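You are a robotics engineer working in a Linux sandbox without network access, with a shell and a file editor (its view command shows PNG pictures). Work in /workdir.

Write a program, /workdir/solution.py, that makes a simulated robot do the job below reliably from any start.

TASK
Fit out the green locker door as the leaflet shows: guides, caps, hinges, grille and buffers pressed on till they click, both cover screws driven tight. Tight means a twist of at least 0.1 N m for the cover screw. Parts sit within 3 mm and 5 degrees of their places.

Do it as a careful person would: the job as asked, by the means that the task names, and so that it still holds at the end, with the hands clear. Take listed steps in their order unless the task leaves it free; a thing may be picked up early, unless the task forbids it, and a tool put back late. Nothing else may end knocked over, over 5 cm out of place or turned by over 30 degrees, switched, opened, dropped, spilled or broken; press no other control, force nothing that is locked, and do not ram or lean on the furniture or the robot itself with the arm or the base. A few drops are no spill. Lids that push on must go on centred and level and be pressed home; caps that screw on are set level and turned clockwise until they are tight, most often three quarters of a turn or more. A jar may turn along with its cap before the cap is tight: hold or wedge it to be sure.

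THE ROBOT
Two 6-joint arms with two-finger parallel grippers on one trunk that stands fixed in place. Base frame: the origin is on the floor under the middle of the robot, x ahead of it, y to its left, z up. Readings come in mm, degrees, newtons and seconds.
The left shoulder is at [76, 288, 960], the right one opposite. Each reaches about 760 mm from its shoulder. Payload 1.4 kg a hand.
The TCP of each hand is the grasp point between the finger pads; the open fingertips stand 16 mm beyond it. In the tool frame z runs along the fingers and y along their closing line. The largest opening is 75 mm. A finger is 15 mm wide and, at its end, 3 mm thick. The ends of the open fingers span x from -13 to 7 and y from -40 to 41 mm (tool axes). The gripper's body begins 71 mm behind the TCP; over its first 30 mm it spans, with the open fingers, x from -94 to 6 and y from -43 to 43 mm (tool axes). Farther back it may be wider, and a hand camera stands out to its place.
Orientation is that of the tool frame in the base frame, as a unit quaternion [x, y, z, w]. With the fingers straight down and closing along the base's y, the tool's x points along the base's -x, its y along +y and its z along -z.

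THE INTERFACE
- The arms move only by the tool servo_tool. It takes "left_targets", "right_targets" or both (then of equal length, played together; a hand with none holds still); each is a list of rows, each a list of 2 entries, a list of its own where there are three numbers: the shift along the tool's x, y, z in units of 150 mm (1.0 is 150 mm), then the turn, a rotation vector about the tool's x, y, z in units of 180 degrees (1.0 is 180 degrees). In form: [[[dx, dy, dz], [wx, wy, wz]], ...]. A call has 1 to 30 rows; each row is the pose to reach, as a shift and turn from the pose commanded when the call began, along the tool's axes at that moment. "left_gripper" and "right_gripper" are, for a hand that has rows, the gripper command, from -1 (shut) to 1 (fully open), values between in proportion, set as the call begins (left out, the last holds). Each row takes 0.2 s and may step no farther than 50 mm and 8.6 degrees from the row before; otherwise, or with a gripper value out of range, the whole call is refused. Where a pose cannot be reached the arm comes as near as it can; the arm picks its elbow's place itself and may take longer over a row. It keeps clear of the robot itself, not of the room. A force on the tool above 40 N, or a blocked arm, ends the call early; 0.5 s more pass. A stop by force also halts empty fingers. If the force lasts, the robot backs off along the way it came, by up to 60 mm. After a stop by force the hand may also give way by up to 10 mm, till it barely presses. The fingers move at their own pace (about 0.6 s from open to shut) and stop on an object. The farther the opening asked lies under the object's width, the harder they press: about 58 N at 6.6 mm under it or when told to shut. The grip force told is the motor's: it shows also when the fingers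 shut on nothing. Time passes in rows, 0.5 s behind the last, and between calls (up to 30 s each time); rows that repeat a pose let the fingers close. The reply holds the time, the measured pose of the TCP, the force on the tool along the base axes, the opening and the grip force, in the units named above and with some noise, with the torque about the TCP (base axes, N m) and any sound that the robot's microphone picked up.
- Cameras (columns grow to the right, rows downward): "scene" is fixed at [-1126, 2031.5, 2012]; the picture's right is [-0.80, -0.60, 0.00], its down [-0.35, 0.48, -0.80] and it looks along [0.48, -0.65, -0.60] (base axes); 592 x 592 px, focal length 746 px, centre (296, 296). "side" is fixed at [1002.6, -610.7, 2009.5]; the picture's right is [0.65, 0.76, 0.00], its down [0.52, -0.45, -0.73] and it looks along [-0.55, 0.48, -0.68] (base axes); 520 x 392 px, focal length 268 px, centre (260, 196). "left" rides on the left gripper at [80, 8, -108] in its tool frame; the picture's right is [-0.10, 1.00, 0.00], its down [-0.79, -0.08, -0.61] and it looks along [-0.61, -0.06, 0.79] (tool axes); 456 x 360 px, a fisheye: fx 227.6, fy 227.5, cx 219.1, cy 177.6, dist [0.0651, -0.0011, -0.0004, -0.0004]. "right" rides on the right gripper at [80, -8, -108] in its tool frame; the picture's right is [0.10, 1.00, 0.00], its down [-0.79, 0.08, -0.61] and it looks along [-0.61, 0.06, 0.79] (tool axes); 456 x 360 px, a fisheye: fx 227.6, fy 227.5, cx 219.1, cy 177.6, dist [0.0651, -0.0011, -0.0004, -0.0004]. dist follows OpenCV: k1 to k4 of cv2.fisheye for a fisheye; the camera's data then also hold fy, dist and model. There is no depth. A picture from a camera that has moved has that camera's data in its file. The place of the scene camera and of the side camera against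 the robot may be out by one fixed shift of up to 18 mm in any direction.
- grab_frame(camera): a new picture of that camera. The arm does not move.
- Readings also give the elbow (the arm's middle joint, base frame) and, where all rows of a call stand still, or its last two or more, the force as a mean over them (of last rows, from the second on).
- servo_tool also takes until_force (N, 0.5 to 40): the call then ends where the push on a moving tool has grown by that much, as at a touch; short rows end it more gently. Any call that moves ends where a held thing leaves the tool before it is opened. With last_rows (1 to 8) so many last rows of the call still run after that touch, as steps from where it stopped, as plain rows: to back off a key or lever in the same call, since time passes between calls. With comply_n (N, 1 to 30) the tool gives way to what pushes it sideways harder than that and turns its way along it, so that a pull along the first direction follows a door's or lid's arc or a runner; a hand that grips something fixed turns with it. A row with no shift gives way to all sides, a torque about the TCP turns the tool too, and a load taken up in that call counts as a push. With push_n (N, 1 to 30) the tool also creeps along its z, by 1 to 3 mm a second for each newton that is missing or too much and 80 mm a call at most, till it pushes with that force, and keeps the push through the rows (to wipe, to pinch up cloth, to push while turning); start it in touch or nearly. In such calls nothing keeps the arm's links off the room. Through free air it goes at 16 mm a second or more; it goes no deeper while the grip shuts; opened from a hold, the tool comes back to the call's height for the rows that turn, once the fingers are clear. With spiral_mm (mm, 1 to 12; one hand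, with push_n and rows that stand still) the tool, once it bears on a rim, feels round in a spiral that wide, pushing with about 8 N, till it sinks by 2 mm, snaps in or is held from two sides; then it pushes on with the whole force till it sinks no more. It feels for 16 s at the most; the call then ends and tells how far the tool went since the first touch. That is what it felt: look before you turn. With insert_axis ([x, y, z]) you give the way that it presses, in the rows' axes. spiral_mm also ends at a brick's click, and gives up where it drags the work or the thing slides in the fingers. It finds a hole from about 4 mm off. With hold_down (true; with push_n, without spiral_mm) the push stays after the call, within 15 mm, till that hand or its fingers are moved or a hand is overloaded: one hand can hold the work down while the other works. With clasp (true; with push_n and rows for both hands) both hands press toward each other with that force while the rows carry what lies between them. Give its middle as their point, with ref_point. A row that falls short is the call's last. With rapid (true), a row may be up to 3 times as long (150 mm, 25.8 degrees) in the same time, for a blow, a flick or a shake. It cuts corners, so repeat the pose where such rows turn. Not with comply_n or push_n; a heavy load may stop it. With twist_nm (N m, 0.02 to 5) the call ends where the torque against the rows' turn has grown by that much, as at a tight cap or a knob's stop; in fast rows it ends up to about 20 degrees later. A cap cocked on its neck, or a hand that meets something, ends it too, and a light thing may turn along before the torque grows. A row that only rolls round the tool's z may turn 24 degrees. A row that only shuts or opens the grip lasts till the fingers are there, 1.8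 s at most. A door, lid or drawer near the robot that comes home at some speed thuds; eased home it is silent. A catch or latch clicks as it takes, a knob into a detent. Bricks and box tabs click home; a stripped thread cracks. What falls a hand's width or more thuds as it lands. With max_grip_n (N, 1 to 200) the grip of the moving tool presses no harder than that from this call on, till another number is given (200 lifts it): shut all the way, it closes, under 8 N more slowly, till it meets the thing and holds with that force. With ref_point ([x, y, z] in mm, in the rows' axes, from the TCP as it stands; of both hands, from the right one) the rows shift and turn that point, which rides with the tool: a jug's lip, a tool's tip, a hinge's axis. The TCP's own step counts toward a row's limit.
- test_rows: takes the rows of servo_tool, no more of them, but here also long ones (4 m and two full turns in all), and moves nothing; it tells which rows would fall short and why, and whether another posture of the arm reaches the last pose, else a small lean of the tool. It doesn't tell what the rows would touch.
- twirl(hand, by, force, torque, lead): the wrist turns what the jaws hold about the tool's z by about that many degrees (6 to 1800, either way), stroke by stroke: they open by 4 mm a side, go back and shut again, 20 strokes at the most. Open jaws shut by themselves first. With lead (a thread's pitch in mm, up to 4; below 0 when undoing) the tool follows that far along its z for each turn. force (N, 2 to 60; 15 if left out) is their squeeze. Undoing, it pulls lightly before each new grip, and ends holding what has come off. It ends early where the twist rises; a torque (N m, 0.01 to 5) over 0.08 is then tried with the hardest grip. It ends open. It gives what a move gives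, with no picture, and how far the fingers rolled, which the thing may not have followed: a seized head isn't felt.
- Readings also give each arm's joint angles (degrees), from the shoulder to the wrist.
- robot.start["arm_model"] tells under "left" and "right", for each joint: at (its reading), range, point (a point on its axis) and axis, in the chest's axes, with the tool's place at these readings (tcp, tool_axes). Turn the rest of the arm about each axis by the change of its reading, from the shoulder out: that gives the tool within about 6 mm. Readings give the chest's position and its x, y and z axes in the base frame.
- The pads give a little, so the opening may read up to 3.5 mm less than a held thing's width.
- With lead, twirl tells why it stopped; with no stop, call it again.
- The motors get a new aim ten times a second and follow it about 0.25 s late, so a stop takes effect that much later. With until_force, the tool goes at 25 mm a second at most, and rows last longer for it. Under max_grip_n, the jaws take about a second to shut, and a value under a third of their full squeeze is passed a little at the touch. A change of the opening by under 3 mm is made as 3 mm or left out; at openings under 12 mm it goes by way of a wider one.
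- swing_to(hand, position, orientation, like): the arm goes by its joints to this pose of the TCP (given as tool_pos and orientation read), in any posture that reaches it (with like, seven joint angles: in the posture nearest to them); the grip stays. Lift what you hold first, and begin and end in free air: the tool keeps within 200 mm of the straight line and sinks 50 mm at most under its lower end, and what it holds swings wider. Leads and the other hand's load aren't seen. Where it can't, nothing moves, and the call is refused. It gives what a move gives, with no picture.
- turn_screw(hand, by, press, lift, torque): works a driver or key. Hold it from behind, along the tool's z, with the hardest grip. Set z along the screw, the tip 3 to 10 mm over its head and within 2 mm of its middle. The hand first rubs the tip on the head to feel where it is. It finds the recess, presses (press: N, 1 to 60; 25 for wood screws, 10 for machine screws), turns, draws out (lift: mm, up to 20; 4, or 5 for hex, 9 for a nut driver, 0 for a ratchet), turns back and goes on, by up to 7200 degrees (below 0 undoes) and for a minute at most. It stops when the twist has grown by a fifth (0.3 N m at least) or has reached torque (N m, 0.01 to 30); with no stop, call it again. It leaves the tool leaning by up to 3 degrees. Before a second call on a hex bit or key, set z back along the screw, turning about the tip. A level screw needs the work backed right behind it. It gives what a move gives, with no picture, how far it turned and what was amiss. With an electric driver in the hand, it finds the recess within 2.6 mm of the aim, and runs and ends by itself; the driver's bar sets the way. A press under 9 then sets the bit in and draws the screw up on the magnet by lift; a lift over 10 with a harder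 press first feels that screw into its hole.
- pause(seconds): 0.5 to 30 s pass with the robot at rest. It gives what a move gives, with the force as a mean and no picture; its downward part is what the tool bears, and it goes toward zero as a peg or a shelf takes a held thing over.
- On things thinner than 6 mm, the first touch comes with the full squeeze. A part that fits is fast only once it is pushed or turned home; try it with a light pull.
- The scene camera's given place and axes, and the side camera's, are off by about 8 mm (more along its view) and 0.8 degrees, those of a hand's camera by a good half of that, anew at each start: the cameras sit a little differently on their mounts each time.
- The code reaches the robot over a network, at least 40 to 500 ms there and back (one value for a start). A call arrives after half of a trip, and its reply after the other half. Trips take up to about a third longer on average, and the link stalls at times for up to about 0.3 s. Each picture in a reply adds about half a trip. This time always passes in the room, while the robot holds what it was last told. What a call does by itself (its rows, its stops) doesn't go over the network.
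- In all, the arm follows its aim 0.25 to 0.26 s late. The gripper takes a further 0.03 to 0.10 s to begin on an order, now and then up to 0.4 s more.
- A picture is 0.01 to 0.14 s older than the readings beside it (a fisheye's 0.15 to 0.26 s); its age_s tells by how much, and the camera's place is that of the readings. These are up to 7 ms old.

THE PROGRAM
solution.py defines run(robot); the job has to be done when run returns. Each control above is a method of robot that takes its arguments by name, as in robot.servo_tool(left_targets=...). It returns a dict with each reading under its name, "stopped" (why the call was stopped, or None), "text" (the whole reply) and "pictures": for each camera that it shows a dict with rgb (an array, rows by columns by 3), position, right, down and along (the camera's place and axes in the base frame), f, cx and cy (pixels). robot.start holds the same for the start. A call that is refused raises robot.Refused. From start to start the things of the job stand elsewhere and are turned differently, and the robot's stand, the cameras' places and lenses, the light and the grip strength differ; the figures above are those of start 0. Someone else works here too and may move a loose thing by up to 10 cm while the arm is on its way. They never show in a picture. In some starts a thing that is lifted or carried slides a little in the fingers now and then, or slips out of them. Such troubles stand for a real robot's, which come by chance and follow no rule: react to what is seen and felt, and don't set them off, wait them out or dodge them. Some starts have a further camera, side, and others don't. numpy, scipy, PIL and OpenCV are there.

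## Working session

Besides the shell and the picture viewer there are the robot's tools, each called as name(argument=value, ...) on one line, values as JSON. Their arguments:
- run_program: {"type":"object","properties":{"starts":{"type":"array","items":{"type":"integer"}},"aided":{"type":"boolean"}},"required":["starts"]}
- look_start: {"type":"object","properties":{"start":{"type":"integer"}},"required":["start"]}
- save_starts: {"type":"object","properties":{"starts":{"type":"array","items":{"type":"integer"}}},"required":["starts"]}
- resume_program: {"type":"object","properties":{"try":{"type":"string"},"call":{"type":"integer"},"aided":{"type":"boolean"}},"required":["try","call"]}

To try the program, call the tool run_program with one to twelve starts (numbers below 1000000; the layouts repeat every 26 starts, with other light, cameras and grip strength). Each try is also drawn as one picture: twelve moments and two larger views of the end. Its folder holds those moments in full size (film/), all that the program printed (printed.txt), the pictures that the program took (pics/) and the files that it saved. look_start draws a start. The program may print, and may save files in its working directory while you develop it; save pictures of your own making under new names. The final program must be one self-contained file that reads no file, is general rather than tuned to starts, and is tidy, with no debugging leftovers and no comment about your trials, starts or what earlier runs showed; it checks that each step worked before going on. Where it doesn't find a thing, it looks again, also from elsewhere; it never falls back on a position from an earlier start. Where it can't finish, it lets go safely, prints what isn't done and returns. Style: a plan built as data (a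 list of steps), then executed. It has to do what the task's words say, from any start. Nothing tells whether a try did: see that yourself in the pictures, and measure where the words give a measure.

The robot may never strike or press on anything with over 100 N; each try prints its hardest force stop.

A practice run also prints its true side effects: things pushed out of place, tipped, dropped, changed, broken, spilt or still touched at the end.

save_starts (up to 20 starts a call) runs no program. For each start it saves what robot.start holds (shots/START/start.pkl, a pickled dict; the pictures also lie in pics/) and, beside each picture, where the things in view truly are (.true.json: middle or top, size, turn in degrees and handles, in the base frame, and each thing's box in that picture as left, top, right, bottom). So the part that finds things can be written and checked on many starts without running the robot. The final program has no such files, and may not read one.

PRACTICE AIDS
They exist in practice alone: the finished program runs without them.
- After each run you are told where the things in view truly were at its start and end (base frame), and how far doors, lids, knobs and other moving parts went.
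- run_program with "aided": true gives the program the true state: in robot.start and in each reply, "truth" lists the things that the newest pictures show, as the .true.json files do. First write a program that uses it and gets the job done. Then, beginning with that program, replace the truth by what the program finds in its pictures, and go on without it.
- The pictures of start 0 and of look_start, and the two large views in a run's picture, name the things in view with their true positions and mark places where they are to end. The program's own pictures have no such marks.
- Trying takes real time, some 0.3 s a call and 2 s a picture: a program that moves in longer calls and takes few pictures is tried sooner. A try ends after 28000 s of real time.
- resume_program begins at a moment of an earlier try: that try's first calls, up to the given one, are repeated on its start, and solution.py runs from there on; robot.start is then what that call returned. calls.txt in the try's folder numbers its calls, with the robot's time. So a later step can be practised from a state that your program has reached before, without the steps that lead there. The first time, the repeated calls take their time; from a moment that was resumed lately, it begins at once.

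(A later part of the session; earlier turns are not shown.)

```bash
cd /workdir; cat src/74_handling.py src/60_bench.py
```

```text
# ---------------------------------------------------------------- handling parts

HOVER = 28.0
STUCK = 10.5
SLIDE = np.diag([5, 0.8, 5, 3, 15, 3.0]) ** 2


def upward(tool):
    """The way up that keeps the pads in their planes."""
    return unit(Z - tool[:3, 1] * tool[2, 1])


def squeezed(kind, pose, width):
    """The pose of a part in the tool's frame once the pads, this far apart, have squared it."""
    lines = [(angle_between(line, Y), line, carry(pose @ turn, centre))
             for centre, axis, across, *_ in kind.pinches if abs(across - width) < 2
             for turn in kind.symmetry for line in np.outer(BOTH, (pose @ turn)[:3, :3] @ axis)]
    angle, line, centre = min(lines, key=first, default=(90, None, None))
    return nudged(pose, np.r_[0, -centre[1], 0, rotvec(turn_onto(line, Y))], centre) if angle < 50 else pose


class Handler(Bench):
    """Takes parts up, carries them and lays them down."""

    attempt, shaken = None, False

    def vantage(self, arm, room, part, tool):
        """A pose over the tool's from which the camera has a clear view of a part, and not too flat a one."""
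        heights = HOVER + np.array([0, 15, 35, 60])
        poses = np.array([shifted(tool, height * upward(tool)) for height in heights])
        points = carry(part.pose, part.kind.skin[::4])[:, None]
        rays = (poses @ arm.mount)[:, None, None, :3, 3] - points
        clear = (room.exact.clearance(points + rays * np.linspace(0.02, 1, 50)[:, None]) > -1).mean(1)
        steep = np.minimum(unit(rays)[..., 2].mean((1, 2)) / 0.4, 1)
        return poses[np.argmax(clear * steep - heights / 300 - (arm.reach(poses)[1] < 0.5))]

    def recheck(self, arm, part):
        """Look at a part from where the hand is, and make sure that it lies as it was thought to.

        A look along a long part tells little about its place in that direction."""
        evidence = [self.evidence(self.look(arm), part)]
        seen = refined(part.kind, part.pose, evidence, (2, 2, 1, 1), part.level, 0.3)
        twins = [] if part.seen_close else [refined(part.kind, pose, evidence, (2, 1, 1), False, 0.3) for pose in part.kind.twins(seen.pose)]
        part.sure = (seen.sharpness > 0.5 and within(part.kind.apart(seen.pose, part.pose), 4, 8)
                     and all(twin.score < 1.05 * seen.score for twin in twins))
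        log("  recheck", part.sure, seen.info, part.kind.apart(seen.pose, part.pose), *[twin.info for twin in twins])  #DBG
        show(self, evidence[0].view, seen, "re")  #DBG
        if not part.sure:
            raise Mishap(f"the {part.kind.name} does not lie as it did")
        along = part.pose[:3, 1] * bool(len(part.kind.eyes))
        part.pose = shifted(seen.pose, 0.75 * along * (along @ (part.centre - seen.centre)))

    def take(self, arm, part, tool, width, hold=None):
        """Come down on a part, shut the fingers on it and lift it. Without a planned hold, any width will do."""
        room, grip, up = Room(self.bodies(part)), inverse(part.pose) @ tool, upward(tool)
        opening, self.attempt = width + 6 if hold is None else room.opening(tool, width), tool
        self.travel(arm, self.vantage(arm, room, part, tool), opening)
        self.recheck(arm, part)
        tool = part.pose @ grip
        arm.glide(shifted(tool, 7 * up), 40)
        if arm.ease_to(tool, up=up) > 3:
            raise Mishap(f"the hand touched something above the {part.kind.name}")
        if arm.force[2] > TOUCH or room.for_tips(tool, width, reliefs=[room.exact])[0] < 1.5:
            arm.push(1.5, 4)
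        part.sure = False
        arm.wait(4, opening=0)
        if arm.gap < 2.5:
            self.withdraw(arm, opening)
            raise Mishap(f"the fingers missed the {part.kind.name}")
        miss, axes = inverse(tool) @ arm.pose, arm.pose[:3, :3]
        doubt = np.diag([0, 0, 0, 1.5, 3, 1.5]) ** 2
        doubt[:3, :3] = axes.T @ np.diag([1.3, 1.3, 0.6]) ** 2 @ axes * np.outer((1, 0.4, 1), (1, 0.4, 1))
        arm.load = Load(part, inverse(grip @ frame(miss[:3, 3] * (1, 0, 1), rotvec(miss) * Y)), doubt, arm.gap + part.kind.give, hold)
        if hold is None or abs(arm.load.width - width) > 2:
            arm.load.pose, arm.load.doubt, arm.load.hold = squeezed(part.kind, arm.load.pose, arm.load.width), 6 * doubt, None
        part.sure, part.fitted, part.host, self.attempt, arm.clicked = True, False, None, None, False
        arm.glide(shifted(arm.pose, HOVER * Z), 40, still=0)
        if arm.force[2] < -STUCK:
            self.attempt, part.sure = tool, False
            self.withdraw(arm, opening)
            raise Mishap(f"the {part.kind.name} does not come free")

    def shove(self, arm, part, tool, stroke, wipes):
        """Come down beside a part and push it along, or wipe over it where there is no room beside it."""
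        self.attempt, before = tool, part.centre
        self.travel(arm, self.vantage(arm, Room(self.bodies(part)), part, tool), 0)
        self.recheck(arm, part)
        tool, part.sure = shifted(tool, (part.centre - before) * (1, 1, 0)), False
        arm.glide(shifted(tool, 7 * Z), 40)
        arm.ease_to(tool)
        if wipes:
            arm.push(2, 5)
            arm.wipe(shifted(arm.pose, stroke))
        else:
            arm.glide(shifted(arm.pose, stroke), 20)
        part.pose = shifted(part.pose, stroke - 5 * unit(stroke))
        arm.rise(HOVER * Z - 4 * unit(stroke))

    def withdraw(self, arm, opening):
        arm.load = None
        arm.wait(3, opening=opening)
        arm.rise(HOVER * upward(arm.pose))

    def release(self, arm):
        arm.load.part.pose, arm.load.part.fitted = arm.pose @ arm.load.pose, arm.clicked
        self.withdraw(arm, Room(self.bodies()).opening(arm.pose, arm.load.width))

    def find_load(self, view):
        """Find how the part sits in the fingers; it may have slid. False if the picture does not show that."""
        load, evidence = view.arm.load, self.evidence(view)
        kind, guess = load.part.kind, view.pose @ load.pose
        spread = lever(carry(guess, kind.model.middle) - carry(view.pose, 7 * Z), view.pose[:3, :3])

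        def fitted(pose, doubt, scales):
            return judged(kind, fit_body(kind.model, pose, [view], lambda _: evidence.bodies, spread @ doubt @ spread.T, scales), [evidence])

        steady, slid = fitted(guess, load.doubt, (2, 2, 1, 1)), fitted(guess, SLIDE, (8, 4, 4, 2, 2, 1, 1))
        if kind.faint:
            swung = [nudged(guess, np.r_[0, 0, 0, swing * view.pose[:3, 1]], carry(guess, kind.pinches[0].centre)) for swing in (-36, -18, 18, 36)]
            slid = ranked([slid] + [fitted(pose, SLIDE / 4, (2, 2, 1, 1)) for pose in swung])[0]
        plainer = slid.score > steady.score and slid.sharpness > steady.sharpness + 0.4
        best = slid if plainer or slid.score > 1.15 * steady.score + (2 if kind.faint else 3) else steady
        log("  inhand", best is slid, steady.info, offset(steady.pose, guess), slid.info, offset(slid.pose, guess))  #DBG
        show(self, view, best, "in")  #DBG
        if best.sharpness > 0.3:
            load.pose = inverse(view.pose) @ best.pose
        return best.sharpness > 0.3

    def reachable(self, arm, room, pose):
        """This pose if the hand can bring its load there as it holds it now, or else for a screw one that leans a little, or None."""
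        closing, width = (pose @ inverse(arm.load.pose))[:3, 1], arm.load.width
        for lean in (0, 3, -3, 6, -6, 9, -9) if arm.load.part.kind.faint else (0,):
            aim = nudged(pose, np.r_[0, 0, 0, lean * closing])
            tool = aim @ inverse(arm.load.pose)
            log("  reachable %d %.1f %.1f %.1f" % (lean, arm.reach(tool)[1], room.for_tips(tool, width, reliefs=[room.close])[0], room.for_rest(tool, width)))  #DBG
            if arm.reach(tool)[1] > -0.5 and room.for_tips(tool, width, reliefs=[room.close])[0] > -2 and room.for_rest(tool, width) > -1:
                return aim
        return None

    def hover(self, arm, room, pose, height):
        """Hold the load this high over a pose and look at both. Gives the view and the pose to aim at.

        The route is dropped if the load sits badly for it."""
        self.travel(arm, shifted(pose, height * Z) @ inverse(arm.load.pose))
        self.check_grip(arm)
        view = self.look(arm)
        aim = self.reachable(arm, room, pose) if self.find_load(view) or arm.load.part.kind.faint else None
        if aim is None and arm.load.hold is not None:
            arm.load.hold, self.attempt = None, pose @ inverse(arm.load.pose)
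            raise Mishap(f"the {arm.load.part.kind.name} sits badly in the fingers")
        return view, pose if aim is None else aim

    def check_grip(self, arm):
        if arm.gap < 1.5:
            part, pose, arm.load, self.shaken = arm.load.part, arm.pose @ arm.load.pose, None, True
            part.pose, part.sure = GROUND.laid(part.kind, pose, carry(pose, part.kind.centre)), False
            raise Mishap(f"the {part.kind.name} slipped out")

    def lay_down(self, arm, room, pose):
        """Leave the load on the ground at about this pose."""
        part = arm.load.part
        self.hover(arm, room, pose, 12 - min(0, room.exact.clearance(carry(pose, part.kind.skin))))
        tool = pose @ inverse(arm.load.pose)
        sink = min(room.exact.clearance(carry(pose, part.kind.skin)), room.for_tips(tool, arm.load.width, reliefs=[room.exact])[0])
        arm.glide(shifted(tool, (5 - sink) * Z), 30)
        arm.ease_to(shifted(tool, (-0.7 - sink) * Z))
        self.release(arm)
        part.pose, part.level = GROUND.rested(part.kind, part.pose), True

    def back_off(self):
        """After a mishap, note what has been lost and rise from whatever was touched."""
        for arm in self.arms:
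            with contextlib.suppress(Mishap):
                if not arm.parked:
                    if arm.load:
                        arm.wait(3)
                        self.check_grip(arm)
                    if arm.load and arm.clicked:
                        self.release(arm)
                    arm.rise(offset(self.overhead(arm, Room(self.bodies()), arm.pose, arm.gap), arm.pose)[:3])

    def persist(self, action, *arguments):
        """Do something, and begin it again after a mishap."""
        for _ in range(3):
            try:
                return action(*arguments)
            except (Mishap, ValueError) as mishap:
                log("  MISHAP", mishap, *traceback.format_exception(mishap) if isinstance(mishap, ValueError) else ())  #DBG
                self.back_off()
        return action(*arguments)

    @contextlib.contextmanager
    def pinching(self, arm, width, opening):
        """Shut the fingers on a fixed thing of about this width, and open them again whatever happens."""
        try:
            arm.wait(3, opening=0)
            if abs(arm.gap + 0.8 - width) > 3:
                raise Mishap("the fingers did not meet what they were shut on")
            yield
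        finally:
            arm.wait(3, opening=opening)


# ---------------------------------------------------------------- what the cameras see

CLEAR_OF_HAND = ((0, 0), (456, 280))


@dataclass(eq=False)
class Part:
    kind: Kind
    pose: np.ndarray
    score: float = 0.0
    merit: float = 0.0
    sharpness: float = 0.0
    level: bool = False
    sure: bool = True
    seen_close: bool = False
    fitted: bool = False
    step: "Step | None" = None
    seat: np.ndarray | None = None
    host: "Part | None" = None

    @property
    def body(self):
        return self.kind.model, self.pose

    @property
    def centre(self):
        return carry(self.pose, self.kind.centre)

    @property
    def plainness(self):
        """Its merit, less where that rests on few pixels."""
        return self.merit * np.sqrt(np.clip(self.score / 35, 0, 1))


class View:
    """A picture from a hand, with the pose and the opening of that hand."""

    def __init__(self, arm, picture):
        self.arm, self.lens, self.pose, self.gap = arm, arm.lens, arm.pose, arm.gap
        self.joints, self.slack = arm.joints, arm.slack
        self.rgb = np.asarray(picture["rgb"], np.uint8)

    def image(self, scale):
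        return self.rgb if scale == 1 else cv2.resize(self.rgb.astype(np.float32), None, fx=1 / scale, fy=1 / scale, interpolation=cv2.INTER_AREA)

    @property
    def camera(self):
        return self.pose @ self.arm.mount

    def blind(self):
        """Where the hand, or the edge of the lens, hides the room."""
        hidden = self.draw([], None, 1, 1).label[RIM:-RIM, RIM:-RIM] > 0
        hidden[CLEAR_OF_HAND[1][1] - 20:] = True
        hidden |= self.lens.table(1, 1)[2, RIM:-RIM, RIM:-RIM] < np.cos(np.radians(60))
        return cv2.dilate(hidden.astype(np.uint8), np.ones((7, 7))) > 0

    def sees(self, points):
        u, v = np.clip(self.project(points), 0, self.lens.size - 1).astype(int).T
        return ~self.blind[v, u] & (np.minimum(np.minimum(u, v), self.lens.size[0] - 1 - u) > 0)

    def project(self, points):
        return self.lens.project(carry(inverse(self.camera), points))

    def plan(self, values, grid):
        """Values of the pixels, summed into the cells of a grid in the room."""
        pixels = self.project(grid).astype(np.float32)
        (a, b), (c, d) = np.moveaxis(np.gradient(pixels, axis=(0, 1)), -1, 1)
        return (cv2.remap(values, pixels, None, cv2.INTER_LINEAR).T * np.abs(a * d - b * c).T).T

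    def draw(self, bodies, window, scale=1, fine=2):
        """A drawing of these bodies, and after them the hand."""
        eye = inverse(self.camera)
        bodies = bodies + gripper_bodies(self.arm.hand, self.pose, self.gap)
        return Drawing(self.lens, [(model, eye @ pose) for model, pose in bodies], window, scale, fine)

    def window(self, model, pose, margin=8):
        pixels = self.project(carry(pose, model.outline))
        return pixels.min(0) - margin, pixels.max(0) + margin


def fit_mount(arm, views):
    """Find how the camera sits on its hand, from the fingers in its pictures."""
    given, step = nudged(arm.mount, np.array([0, 0, 0, 0, 0.5, 0])), np.zeros(6)
    for scale in (8, 4, 4, 2, 2, 1, 1):
        arm.mount = nudged(given, step)
        found = [(view.draw([], CLEAR_OF_HAND, scale).marks(view.image(scale), [1, 2]), frame((0, view.gap / 2, 0)))
                 for view in views]
        step, _ = least_squares(lambda x: np.concatenate(
            [marks.errors(arm.lens, inverse(nudged(given, x)) @ pose) for marks, pose in found]) / (1 + len(views)),
            [5, 4, 5, 0.3, 0.3, 0.3], step)
    arm.mount = nudged(given, step)


def fit_view(view, landmarks, others, prior, scales):
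    """Move the view's pose till the landmarks lie where the picture shows them. Gives the information and the share that agree."""
    guess, step = view.pose, np.zeros(6)
    for scale in scales:
        marks = view.draw(landmarks + others, CLEAR_OF_HAND, scale).marks(view.image(scale), range(len(landmarks)))

        def errors(x):
            return marks.errors(view.lens, inverse(nudged(guess, x) @ view.arm.mount) @ landmarks[0][1]) / 3

        step, information = least_squares(errors, prior, step, knee=0.8)
        view.pose = nudged(guess, step)
    return information, np.sum(np.abs(errors(step)) < 0.6) / (len(marks.spreads) + 10)


def fit_body(model, guess, views, others, prior, scales):
    """The pose near the guess at which the views show a body; others(view) lists what else is there.

    The body's size is left a little free, so that it does not decide how far away the body is."""
    middle, step = carry(guess, model.middle), np.zeros(7)
    prior = block_diag(prior if np.ndim(prior) == 2 else np.diag(np.square(prior)), 1.5 ** 2)
    for scale in scales:
        pose, found = nudged(guess, step[:6], middle), []
        for view in views:
            drawing = view.draw([(model, pose)] + others(view), view.window(model, pose, 4 + 2 * scale), scale)
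            found.append((view.lens, inverse(view.camera), drawing.marks(view.image(scale), [0])))

        def errors(x):
            moved = nudged(guess, x[:6], middle) @ frame(-model.middle * x[6] / 100, np.eye(3) * (1 + x[6] / 100))
            return np.concatenate([marks.errors(lens, eye @ moved) / 2 for lens, eye, marks in found])

        step, _ = least_squares(errors, prior, step, knee=1.2, rounds=3)
    log("      size %.1f" % step[6]) if len(views) == 1 and 0 else 0  #DBG
    return nudged(guess, step[:6], middle)


def level_grid(low, high, cell, height):
    grid = np.moveaxis(np.mgrid[low[0]:high[0]:cell, low[1]:high[1]:cell], 0, -1)
    return np.dstack([grid, np.broadcast_to(height, grid.shape[:2])])


def best_rectangle(plan, grid, low, high, headings):
    """The most that a rectangle can cover of a plan, and its pose there."""
    cell, best = grid[1, 0, 0] - grid[0, 0, 0], []
    around = np.moveaxis(np.mgrid[-40:41, -40:41], 0, -1) * cell
    for heading in headings:
        spots = around @ rot(heading * Z)[:2, :2]
        inside = ((spots > low) & (spots < high)).all(-1).astype(np.float32)
        scores = cv2.filter2D(plan, -1, inside, borderType=cv2.BORDER_CONSTANT)
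        best.append((scores.max(), frame(grid[np.unravel_index(scores.argmax(), scores.shape)], heading * Z)))
    return max(best, key=first)


def find_kit(views):
    """The pose of the kit, in the frame of the views, at which the door best covers the green in their pictures."""
    masks, found = [], []
    for view in views:
        red, green, blue = np.moveaxis(cv2.blur(view.rgb + np.float32(8), (3, 3)), -1, 0)
        masks.append(np.clip((green / np.maximum(red, blue) - 1.06) * 20, -1, 1) * ~view.blind)
    for height in range(670, 870, 10):
        grid = level_grid((150, -600), (950, 600), 6, height)
        plan = sum(view.plan(mask, grid) for view, mask in zip(views, masks))
        found.append(best_rectangle(plan, grid, DOOR.low[:2], DOOR.high[:2], range(-32, 33, 4)))
    score, pose = max(found, key=first)
    return shifted(pose, -DOOR.middle) if score > 8000 else None
```

```bash
cd /workdir; cat src/76_fitting.py src/80_plan.py
```

```text
# ---------------------------------------------------------------- fitting parts

MOVES = 50
# Where fingertips may press on a part, and how far apart.
PRESS_POINTS = {"grille": ((0, 0, 16.2), 26), "hinge": ((-2, 0, 2.5), 0), "stiffener": ((0, 0, 15.7), 14)}
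FINGERTIP = np.array([(x, y, 16.7) for x in (-5.5, 6.3) for y in (-2.6, 2.6)])
SQUARE, SCREW_HEAD, THREAD = 8, 10.5, 6
COVER_TOP = FLOOR + 33.6
TWIST = 0.17
# The tries at a seat: how the aim is shifted along the camera's line of sight, and whether the hand then feels around.
PECKS = [(0, False), (0, False), (1, True), (-1, False), (0, True), (1.8, False), (-1.8, False)]


def height(arm, seat):
    """How far the load is above where it would be in the seat."""
    log("  height", offset(arm.pose @ arm.load.pose, seat))  #DBG
    return carry(arm.pose @ arm.load.pose - seat, arm.load.part.kind.feet)[:, 2].max()


def riding(seat, host):
    """A seat on a part that can turn in its own, moved along with that part."""
    return shifted(seat, (carry(host.pose @ inverse(host.seat), seat[:3, 3]) - seat[:3, 3]) * (1, 1, 0))


class Fitter(Handler):
    """Carries out the steps of the job."""

    def named(self, name):
        return next(part for part in self.parts if part.kind.name == name)

    def routes(self, step, part, shunned=None, highest=FLOOR):
        return Routes(part.kind, step.goals(), self.arms, Room(self.bodies(part), shunned), highest, step.pressed_in_hand)

    def gather(self, _):
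        """Bring far parts nearer, while the empty door lets the hands reach out low over it."""
        for part in [part for part in self.parts if part.kind.pinches and remoteness(self.arms, part.centre) > 10]:
            step = next(step for step in PLAN if step.name == part.kind.name)
            with contextlib.suppress(Trouble):
                self.work(step, part, self.routes(step, part, highest=0), aside=True)

    def fit(self, step):
        """Bring the loose part for which that is easiest to the step's place, and see that it sits there."""
        self.review(step)
        loose = [part for part in self.parts if part.kind.name == step.name and not part.fitted] or [self.search(step.name)]
        offers = [(part, self.routes(step, part)) for part in loose]
        self.work(step, *min(offers, key=lambda offer: offer[1].best_pick(offer[0].pose)[0]))

    def work(self, step, part, routes=None, aside=False):
        """Take the next move that the part's state calls for, till it is fitted, or only set aside on the board."""
        routes, presses = routes or self.routes(step, part), 0
        shunned = routes.room.shunned
        for _ in range(MOVES):
            holder, self.attempt = next((arm for arm in self.arms if arm.load), None), None
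            try:
                if holder and aside:
                    return self.lay_down(holder, routes.room, routes.any_place(holder))
                if holder and step.over and self.shaken:
                    self.lay_down(holder, routes.room, routes.any_place(holder))
                    self.review(step)
                elif holder:
                    self.deliver(holder, step, routes)
                elif not part.sure:
                    part = self.search(step.name, part)
                elif step.name in PRESS_POINTS and within(part.kind.apart(part.pose, step.seat), *(14, 20) if presses < 4 else (2.3, 3.5)):
                    presses += 1
                    if not (step.framed and presses == 2 and self.edge_in(part, step, routes.room)):
                        self.press(part, step, shunned, presses > 2)
                else:
                    presses = 0
                    self.fetch(part, routes)
            except Mishap as mishap:
                log("  MISHAP", mishap)  #DBG
                self.back_off()
                if self.attempt is not None:
                    shunned.append(self.attempt)
                    routes = self.routes(step, part, shunned, routes.highest)
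            if part.fitted:
                return None
        raise Trouble(f"the {step.name} does not go home")

    def review(self, step):
        """If something has fallen, look at the parts that this step shuts in, and fit those again that it has knocked out."""
        if step.over and self.shaken:
            for part in [part for part in self.parts if part.kind.name in step.over]:
                for view in self.look_at(part.centre, []):
                    self.inspect(view.arm, part, part.step)
                if not part.fitted:
                    self.work(part.step, part)
            self.square(self.named("follower").step)
            self.shaken = False

    def fetch(self, part, routes):
        """Take a part in the hold that its best route starts with, or else in any way that gets it out, or else shove it."""
        cost, hold, tool = routes.best_pick(part.pose)
        log(" fetch %.1f" % cost, part.centre, describe(routes, hold, tool))  #DBG
        if np.isfinite(cost) and routes.room.wariness(tool) < 1.5:
            arm, grip = divmod(hold, len(routes.grips.poses))
            part.pose = tool @ inverse(routes.grips.poses[grip])
            return self.take(self.arms[arm], part, tool, routes.grips.widths[grip], hold)
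        grips = rough_grips(part, self.arms, routes.room)
        if not grips or grips[0][0] > 2.2:
            grips = sorted(grips + [grip for side in BOTH for grip in rough_grips(part, self.arms, routes.room, 2.7 * side)], key=first)
        log(" rough", [round(each[0], 1) for each in grips[:3]])  #DBG
        handy = grips and grips[0][0] < 2.2 + 2 * (len(routes.room.shunned) % 3 == 2)
        pushes = [] if handy else shoves(part, self.arms, routes.room, easing_shifts(part, self.arms, routes.room))
        if pushes:
            log(" shove %.1f" % pushes[0][0], pushes[0][1].hand, pushes[0][2][:3, 2], *pushes[0][3:])  #DBG
            self.shove(pushes[0][1], part, *pushes[0][2:])
            return routes.room.shunned.append(self.attempt)
        if not grips:
            raise Trouble(f"no hand can take the {part.kind.name}")
        _, arm, tool, gap = grips[0]
        return self.take(arm, part, tool, gap - 6)

    def deliver(self, arm, step, routes):
        """Bring the load to its place, or lay it down where it can be taken in a better way."""
        pose, goal = (None, None) if arm.load.hold is None else routes.best_place(arm.load.hold)
        log(" deliver", goal, None if pose is None else pose[:3, 3])  #DBG
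        if goal is None:
            self.lay_down(arm, routes.room, routes.any_place(arm) if pose is None else pose)
        else:
            self.insert(arm, step, routes.room, pose, goal > 0)

    def insert(self, arm, step, room, seat, leans):
        """Lower the load into its seat, aiming anew while it stands on the rim, and let go. A leaning one is not pressed."""
        part, load, aim = arm.load.part, arm.load, seat
        rim = part.kind.filling[:, 2].min() - room.tight.clearance(carry(seat, part.kind.filling))
        back = unit(seat[:3, 2] * (1, 1, 0)) if leans and step.framed else 0 * Z
        for tries, (peck, feeling) in enumerate(PECKS):
            view, aim = self.hover(arm, room, aim if step.on else seat, rim + (7 if tries else 10))
            if step.on:
                aim = riding(seat, self.track(self.named(step.on), [view]))
            ray, self.attempt = unit(view.camera[:3, 3] - aim[:3, 3]), aim @ inverse(load.pose)
            shift = (rim - 0.7) * Z + peck * unit(ray * (1, 1, 0)) * 0.6 / max(ray[2], 0.35) - 1.5 * back
            arm.ease_to(shifted(self.attempt, shift), np.clip(part.kind.model.radius, 25, 120))
            if back.any():
                arm.ease_to(shifted(self.attempt, shift * (1, 1, 0)))
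                arm.creep(arm.pose, 3.5 * back)
            else:
                arm.push(min(step.push, 5), 10)
                self.press_home(arm, step, aim, rim, feeling and strut(arm.pose) < 35, leans)
                arm.push(1, 4)
            if arm.clicked or self.is_down(arm, step, aim, rim):
                self.release(arm)
                return self.inspect(arm, part, step)
        load.hold, part.seen_close = None, False
        raise Mishap(f"the {step.name} did not find its seat")

    def press_home(self, arm, step, seat, rim, feeling, leans):
        """Push on a load that is not yet home, and feel around for the seat if that is wanted."""
        def short():
            return not arm.clicked and (step.clicks or height(arm, seat) > 1.5)

        def entered():
            return height(arm, seat) < rim - 3 or (step.clicks and rim < 6)

        if short() and feeling and not entered():
            arm.push(8, 10, spiral_mm=8)
        if short() and entered() and not leans:
            centre = carry(arm.load.pose, arm.load.part.kind.centre)
            if step.clicks:
                arm.bear(step.push, centre)
            else:
                arm.push(9)
            if short() and feeling:
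                arm.push(8, 10, spiral_mm=4)
            if short() and step.clicks and height(arm, seat) < 2.5:
                arm.bear(step.push + 5, centre)

    def is_down(self, arm, step, seat, rim):
        """Look whether the load is down in its seat, and has not only turned in the fingers.

        If it stands on the rim, that tells how low it hangs, which a picture along the camera's ray does not."""
        view, kind = self.look(arm), arm.load.part.kind
        above, pose = height(arm, seat), arm.pose @ arm.load.pose
        if step.clicks and abs(above) < 3.3:
            self.find_load(view)
            miss = kind.apart(arm.pose @ arm.load.pose, seat)
            return within(miss, 4, 7) and not (step.framed and miss[0] < -2.5)
        if not step.clicks and above < max(3.3, 0.45 * rim):
            return np.hypot(*kind.apart(pose, seat)[:2]) < 7
        if abs(rim - above) < rim / (2 if step.clicks else 5):
            ray = unit(view.camera[:3, 3] - carry(pose, kind.centre))
            arm.load.pose = inverse(arm.pose) @ shifted(pose, 0.8 * (rim - above) * ray)
        return False

    def track(self, host, views):
        """Find how far a part has turned in its seat, and take along those that are hooked on it."""
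        loads = [(arm.load.part.kind.model, arm.pose @ arm.load.pose) for arm in self.arms if arm.load]
        for scales in ((), (4, 2), (2, 1), (1, 1)):
            others = FURNITURE + self.bodies(host) + loads
            host.pose = fit_body(host.kind.model, host.pose, views, lambda _: others, np.array([0.2, 0.2, 0.02, 0.02, 0.02, 5]), scales)
            for part in self.parts:
                if part.host is host:
                    part.pose = riding(part.seat, host)
        log("  host", offset(host.pose, host.seat))  #DBG
        [show(self, view, host, "host") for view in views]  #DBG
        return host

    def inspect(self, arm, part, step):
        """Look at a part that has been let go at its place, and note whether it sits there."""
        kind, views, clicked = part.kind, [self.look(arm)], arm.clicked and step.clicks
        seat = min((step.seat @ turn for turn in kind.symmetry), key=lambda pose: np.linalg.norm(offset(pose, part.pose)[3:]))
        part.step, part.seat, part.host, released = step, seat, step.on and self.named(step.on), part.pose
        if part.host:
            seat = riding(seat, self.track(part.host, views))
        views += [view for eye in carry(seat, kind.eyes) for view in self.look_at(eye, [])]
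        starts = [shifted(seat, 4 * Z), released, *kind.twins(released)[:not clicked]]
        starts += [shifted(seat, (x, 0, 3)) for x in (-6, 6) if step.framed and not clicked]
        starts += [nudged(seat, np.r_[0, 0, 0, 3 * unit(np.cross(Z, eye - carry(seat, kind.centre)))], eye) for eye in carry(seat, kind.eyes)]
        starts += [shifted(seat, (0, y, 0)) for y in (-8, 8) if len(kind.eyes)]
        for _ in range(3):
            evidence = [self.evidence(view, part) for view in views]
            home = refined(kind, seat, evidence, (2, 1, 1), False, 0.12)
            free = ranked(refined(kind, pose, evidence, (4, 2, 2, 1, 1), False, 0.6) for pose in starts)[0]
            miss, astray = kind.apart(home.pose, seat), kind.apart(free.pose, seat)
            unrivalled = within(astray, 2, 3.5) or free.score < (1.15 if np.hypot(*astray[:2]) < 4.5 else 1.03) * home.score + 3
            sits = home.sharpness > 0.3 and home.score > 2.5 and within(miss, 2, 3.5) and unrivalled
            sits = sits or (clicked and (home.sharpness > 0.5 or len(views) > 2 and free.sharpness < home.sharpness + 0.5))
            log("  inspect", sits, arm.clicked, home.info, miss, free.info, kind.apart(free.pose, seat))  #DBG
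            show(self, views[-1], home if sits else free, "ok" if sits else "bad")  #DBG
            if sits or len(views) > 2:
                break
            views += self.look_at(carry(seat, kind.centre), views)
        part.pose, part.host = (nudged(seat, miss * LEVEL), part.host) if sits else (free.pose, None)
        part.sure, part.fitted, part.level = sits or free.sharpness > 0.5, sits and (clicked or not step.clicks), False

    def square(self, step):
        """Take the follower by its square and turn it back, if hooking the rods on has turned it."""
        part = self.named(step.name)
        for _ in range(5):
            views = self.look_at(part.centre, [])
            views += self.look_at(part.centre, views)
            turn = offset(part.seat, self.track(part, views).pose) * (0, 0, 0, 0, 0, 1)
            if abs(turn[5]) < 2:
                return
            room = Room(self.bodies(part))
            holds, widths = holds_at(part.kind, [part.pose], self.arms, room, 10), grips_of(part.kind).widths
            holds = holds.only(widths[holds.holds % len(widths)] == SQUARE)
            if not len(holds.costs):
                break
            arm, tool = self.arms[holds.holds[holds.costs.argmin()] // len(widths)], squared(holds.tools[holds.costs.argmin()])
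            self.travel(arm, shifted(tool, HOVER * Z), SQUARE + 8)
            self.look(arm)
            arm.glide(shifted(tool, 7 * Z), 40)
            arm.ease_to(tool)
            with self.pinching(arm, SQUARE, SQUARE + 8):
                arm.glide(nudged(arm.pose, turn, part.centre), 20, still=2)
            part.pose = nudged(part.pose, turn)
            arm.glide(shifted(arm.pose, HOVER * Z), 40)
        raise Trouble("the follower stays turned")

    def fingertips_on(self, part, room):
        """The arm, the pose and the opening with which its fingertips best press on a part."""
        (point, spread), offers = PRESS_POINTS[part.kind.name], []
        for opening in {spread, 0}:
            leans = np.array(list(itertools.product(range(-90, 91, 10), range(0, 54, 3), (0,) if opening else range(-36, 37, 9))))
            tools = np.array([frame(turn=rot(heading * Z) @ rot(roll * X) @ leaning(0, pitch)) for heading, pitch, roll in leans])
            tips = carry(tools, FINGERTIP)
            lowest = np.exp(-5 * (tips - tips.min(1, keepdims=True))[..., 2:])
            spot = carry(part.pose, point)
            tools[:, :3, 3] = spot - (tips * lowest).sum(1) / lowest.sum(1)
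            sagged = np.array([nudged(tool, np.r_[-3 * Z, 10 * np.cross(-Z, tool[:3, :3] @ STRUT)], spot) for tool in tools])
            spare = np.minimum(room.for_rest(tools, opening), room.for_rest(sagged, opening))
            costs = 2 * np.array([reach_cost(arm, tools) for arm in self.arms]) + np.abs(leans) @ (1 / 300, 1 / 300, 1 / 150)
            costs += 0.6 * (strut(tools) / 45) ** 2 + ramp(spare, 8, -2) + 0.3 * (opening < spread) + room.wariness(tools)
            costs += 0.4 * sum(tips < -3 for tips in room.for_tips(tools, opening, reliefs=[room.tight, room.exact.grown(3), room.loose]))
            costs[:, (room.for_tips(tools, opening, reliefs=[room.close])[0] < -3) | (spare < -2)] = np.inf
            hand, best = np.unravel_index(costs.argmin(), costs.shape)
            log("  fingertips %.1f" % costs.min(), "%.0f" % self.arms[hand].reach(tools[best])[1], hand, opening, leans[best], "strut %.0f spare %.0f" % (strut(tools[best]), spare[best]))  #DBG
            offers.append((costs.min(), self.arms[hand], tools[best], opening))
        if np.isinf(min(offers, key=first)[0]):
            raise Mishap(f"no fingertip reaches the {part.kind.name}")
        return min(offers, key=first)[1:]

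    def edge_in(self, part, step, room):
        """Shove a part that rests on the wall of its frame in by its edge. False if that is not called for or cannot be done."""
        miss = part.kind.apart(step.seat, part.pose)[:3] * (1, 1, 0)
        pushes = shoves(part, self.arms, room, [(1, miss + unit(miss))]) if np.linalg.norm(miss) > 3 else []
        pushes = [push for push in pushes if not push[-1]]
        if pushes:
            log(" edge in %.1f" % pushes[0][0], pushes[0][1].hand, pushes[0][2][:3, 2], *pushes[0][3:])  #DBG
            self.shove(pushes[0][1], part, *pushes[0][2:])
            self.inspect(pushes[0][1], part, step)
        return bool(pushes)

    def press(self, part, step, shunned, feeling):
        """Slide a part that lies on its seat into line with the fingertips, and press it home if it was nearly in line."""
        arm, tool, opening = self.fingertips_on(part, Room(self.bodies(), shunned))
        grip = inverse(part.pose) @ tool
        self.travel(arm, shifted(tool, HOVER * Z), opening)
        part.pose = refined(part.kind, part.pose, [self.evidence(self.look(arm), part)], (2, 1, 1), False, 0.15).pose
        arm.glide(shifted(part.pose @ grip, 9 * Z), 40)
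        arm.ease_to(shifted(part.pose @ grip, Z))
        arm.clicked, miss = False, part.kind.apart(step.seat, part.pose) * LEVEL
        log("  press", part.kind.apart(step.seat, part.pose))  #DBG
        if not within(part.kind.apart(step.seat, part.pose), 2.3, 3.5):
            if step.framed and angle_between(part.pose[:3, 2], Z) > 3.5 and not feeling:
                miss[:2] += 2.5 * unit(part.pose[:2, 2])
            goal = nudged(arm.pose, 1.1 * miss, part.centre)
            arm.push(2, 6)
            arm.wipe(goal)
            part.pose = nudged(part.pose, miss / 2, part.centre)
            if feeling and not (arm.clicked or step.framed) and strut(arm.pose) < 35:
                arm.push(8, 10, spiral_mm=3)
        if within(miss, 2.5, 4) and not arm.clicked:
            shunned.append(tool)
            arm.bear(step.push + 2 + 5 * feeling, carry(inverse(grip), PRESS_POINTS[step.name][0]))
        part.fitted = arm.clicked
        arm.rise(HOVER * Z)
        self.inspect(arm, part, step)

    def stroke(self, place):
        """The arm and its poses for the longest clockwise stroke with the fingertips on a screw's head."""
        headings, offers = np.arange(150, -151, -7.5), []
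        for arm, lean in itertools.product(self.arms, range(0, 36, 5)):
            pad = leaning(0, lean) @ np.array([(0.4 + min(lean, 15) / 5, 0, 15), (6.3, 0, 16.7)]).T
            tool = frame((-pad[0, 0], 0, COVER_TOP + 1.4 - pad[2, 1]), leaning(0, lean))
            tools = np.array([frame(np.multiply(place, (1, 1, 0)), heading * Z) @ tool for heading in headings])
            runs = [list(run) for fine, run in itertools.groupby(range(len(tools)), (arm.reach(tools)[1] > 4).__getitem__) if fine]
            for run in runs:
                spare = max(0, len(run) - 25) // 2
                offers.append((min(len(run), 25) - lean * 0.4, arm, tools[run[spare:len(run) - spare]]))
        if not offers:
            raise Trouble("no hand reaches a cover screw")
        return max(offers, key=first)[1:]

    def drive(self, step):
        """Turn a screw in between the fingertips, stroke by stroke, till two strokes in a row meet the twist."""
        screw = min((part for part in self.parts if part.seat is not None), key=lambda part: np.linalg.norm(part.seat[:3, 3] - step.seat[:3, 3]))
        arm, tools = self.stroke(step.place)
        self.travel(arm, shifted(tools[0], 16 * Z), 22)
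        if self.head_height(arm, screw) is None and not screw.sure:
            self.work(step, self.search(step.name, screw))
            raise Mishap("a cover screw was out of its hole")
        turned, stops = 0, 0
        while stops < 2:
            if turned > 400 * THREAD + 1000:
                raise Mishap("a cover screw does not get tight")
            arm.ease_to(tools[0])
            screw.sure = False
            with self.pinching(arm, SCREW_HEAD, 22):
                screw.sure = True
                free = arm.follow([arm.joints_for(tool) for tool in tools[1:]], twist_nm=TWIST)
                done = int(np.argmin([np.linalg.norm(offset(tool, arm.pose)[3:]) for tool in tools]))
            turned, stops = turned + max(7.5 * done, 30), 0 if free else 1 + stops * (done < 5)
            log("  stroke", turned, stops, offset(arm.pose, tools[done]))  #DBG
            if stops < 2:
                arm.follow([arm.joints_for(shifted(tool, 2.5 * Z)) for tool in tools[done::-1]], still=3)
                if turned % 900 < 7.5 * len(tools):
                    self.look(arm)
        self.withdraw(arm, 22)
        if self.head_height(arm, screw) != 0 and turned < 330 * THREAD:
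            raise Mishap("a cover screw is stuck before it is home")

    def head_height(self, arm, screw):
        """Look how much of a screw's thread is still out. None if the screw is not seen in its hole."""
        evidence = [self.evidence(self.look(arm), screw)]
        heads = {height: judged(screw.kind, shifted(screw.seat, (height - THREAD) * Z), evidence) for height in range(0, THREAD + 1, 2)}
        height = max(heads, key=lambda height: heads[height].score)
        log("  heads", *[head.info for head in heads.values()])  #DBG
        show(self, evidence[0].view, heads[height], "screw")  #DBG
        screw.pose = heads[height].pose
        return height if heads[height].score > 2 else None

    def finish(self):
        """Lay down what is still held, and take the hands away."""
        for arm in self.arms:
            with contextlib.suppress(Trouble):
                if arm.load:
                    part, arm.load.hold = arm.load.part, None
                    routes = Routes(part.kind, [(part.pose, 0)], self.arms, Room(self.bodies()))
                    self.lay_down(arm, routes.room, routes.any_place(arm))
        for arm in self.arms:
            with contextlib.suppress(Trouble):
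                self.park(arm)


# ---------------------------------------------------------------- the job

@dataclass(frozen=True)
class Step:
    """A part goes to a place on the door, perhaps into a frame, onto another part or over others.

    It is pushed with some force, and may be set down with a lean where the arms are short."""
    name: str
    place: tuple = ()
    heading: float = 0
    push: float = 6
    clicks: bool = False
    lean: float = 0
    framed: bool = False
    on: str | None = None
    over: tuple = ()
    action: str = "fit"

    @property
    def seat(self):
        return frame(np.add(self.place, FLOOR * Z), self.heading * Z)

    @property
    def pressed_in_hand(self):
        return self.clicks and self.name not in PRESS_POINTS

    def goals(self):
        """The poses in which the part may be let go, each with a cost."""
        corners, goals = KINDS[self.name].model.corners, [(self.seat, 0)]
        for lean in np.arange(4, self.lean + 1, 4):
            pose = self.seat @ frame(turn=-lean * Y)
            goals.append((shifted(pose, (FLOOR - carry(pose, corners)[:, 2].min()) * Z), 0.2 + lean * 0.04))
        return goals


PLAN = [
    Step("far parts", action="gather"),
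    Step("lock case", (LOCK, 0, 0)),
    Step("follower", (LOCK, 0, 0)),
    Step("barrel", (LOCK, 22, 0)),
    Step("dead bolt", (LOCK, -26, 4.2)),
    Step("rod guide", (LOCK - 15, 135, 0), push=20, clicks=True),
    Step("rod guide", (LOCK + 15, -135, 0), push=20, clicks=True),
    Step("latch rod", (LOCK - 15, 0, 14), on="follower"),
    Step("latch rod", (LOCK + 15, 0, 14), heading=180, on="follower"),
    Step("follower", action="square"),
    Step("lock cover", (LOCK, 0, 0.6), over=("barrel", "dead bolt", "latch rod")),
    Step("cover screw", (LOCK, 68, 25.6), push=3),
    Step("cover screw", (LOCK, -68, 25.6), push=3),
    Step("cover screw", (LOCK, 68, 25.6), action="drive"),
    Step("cover screw", (LOCK, -68, 25.6), action="drive"),
    Step("grille", (76, 0, 0), push=22, clicks=True, lean=40, framed=True),
    Step("hinge", (75.7, 108, 0), push=20, clicks=True),
    Step("hinge", (75.7, -108, 0), push=20, clicks=True),
    Step("stiffener", (22, 0, 0), lean=16),
    Step("push cap", (22, 141.8, 2), push=18, clicks=True),
    Step("push cap", (22, -141.8, 2), push=18, clicks=True),
    Step("buffer", (-92, 103, 0), push=18, clicks=True),
    Step("buffer", (-92, -103, 0), push=18, clicks=True),
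]


def run(robot):
    fitter, left = Fitter(robot), list(PLAN)
    try:
        fitter.persist(fitter.survey)
        while left:
            fitter.persist(getattr(fitter, left[0].action), left[0])
            left.pop(0)
    except (Trouble, ValueError) as trouble:
        print(f"Stopped: {trouble}. Not done:", ", ".join(f"{step.action} {step.name}" for step in left))
    fitter.finish()
```

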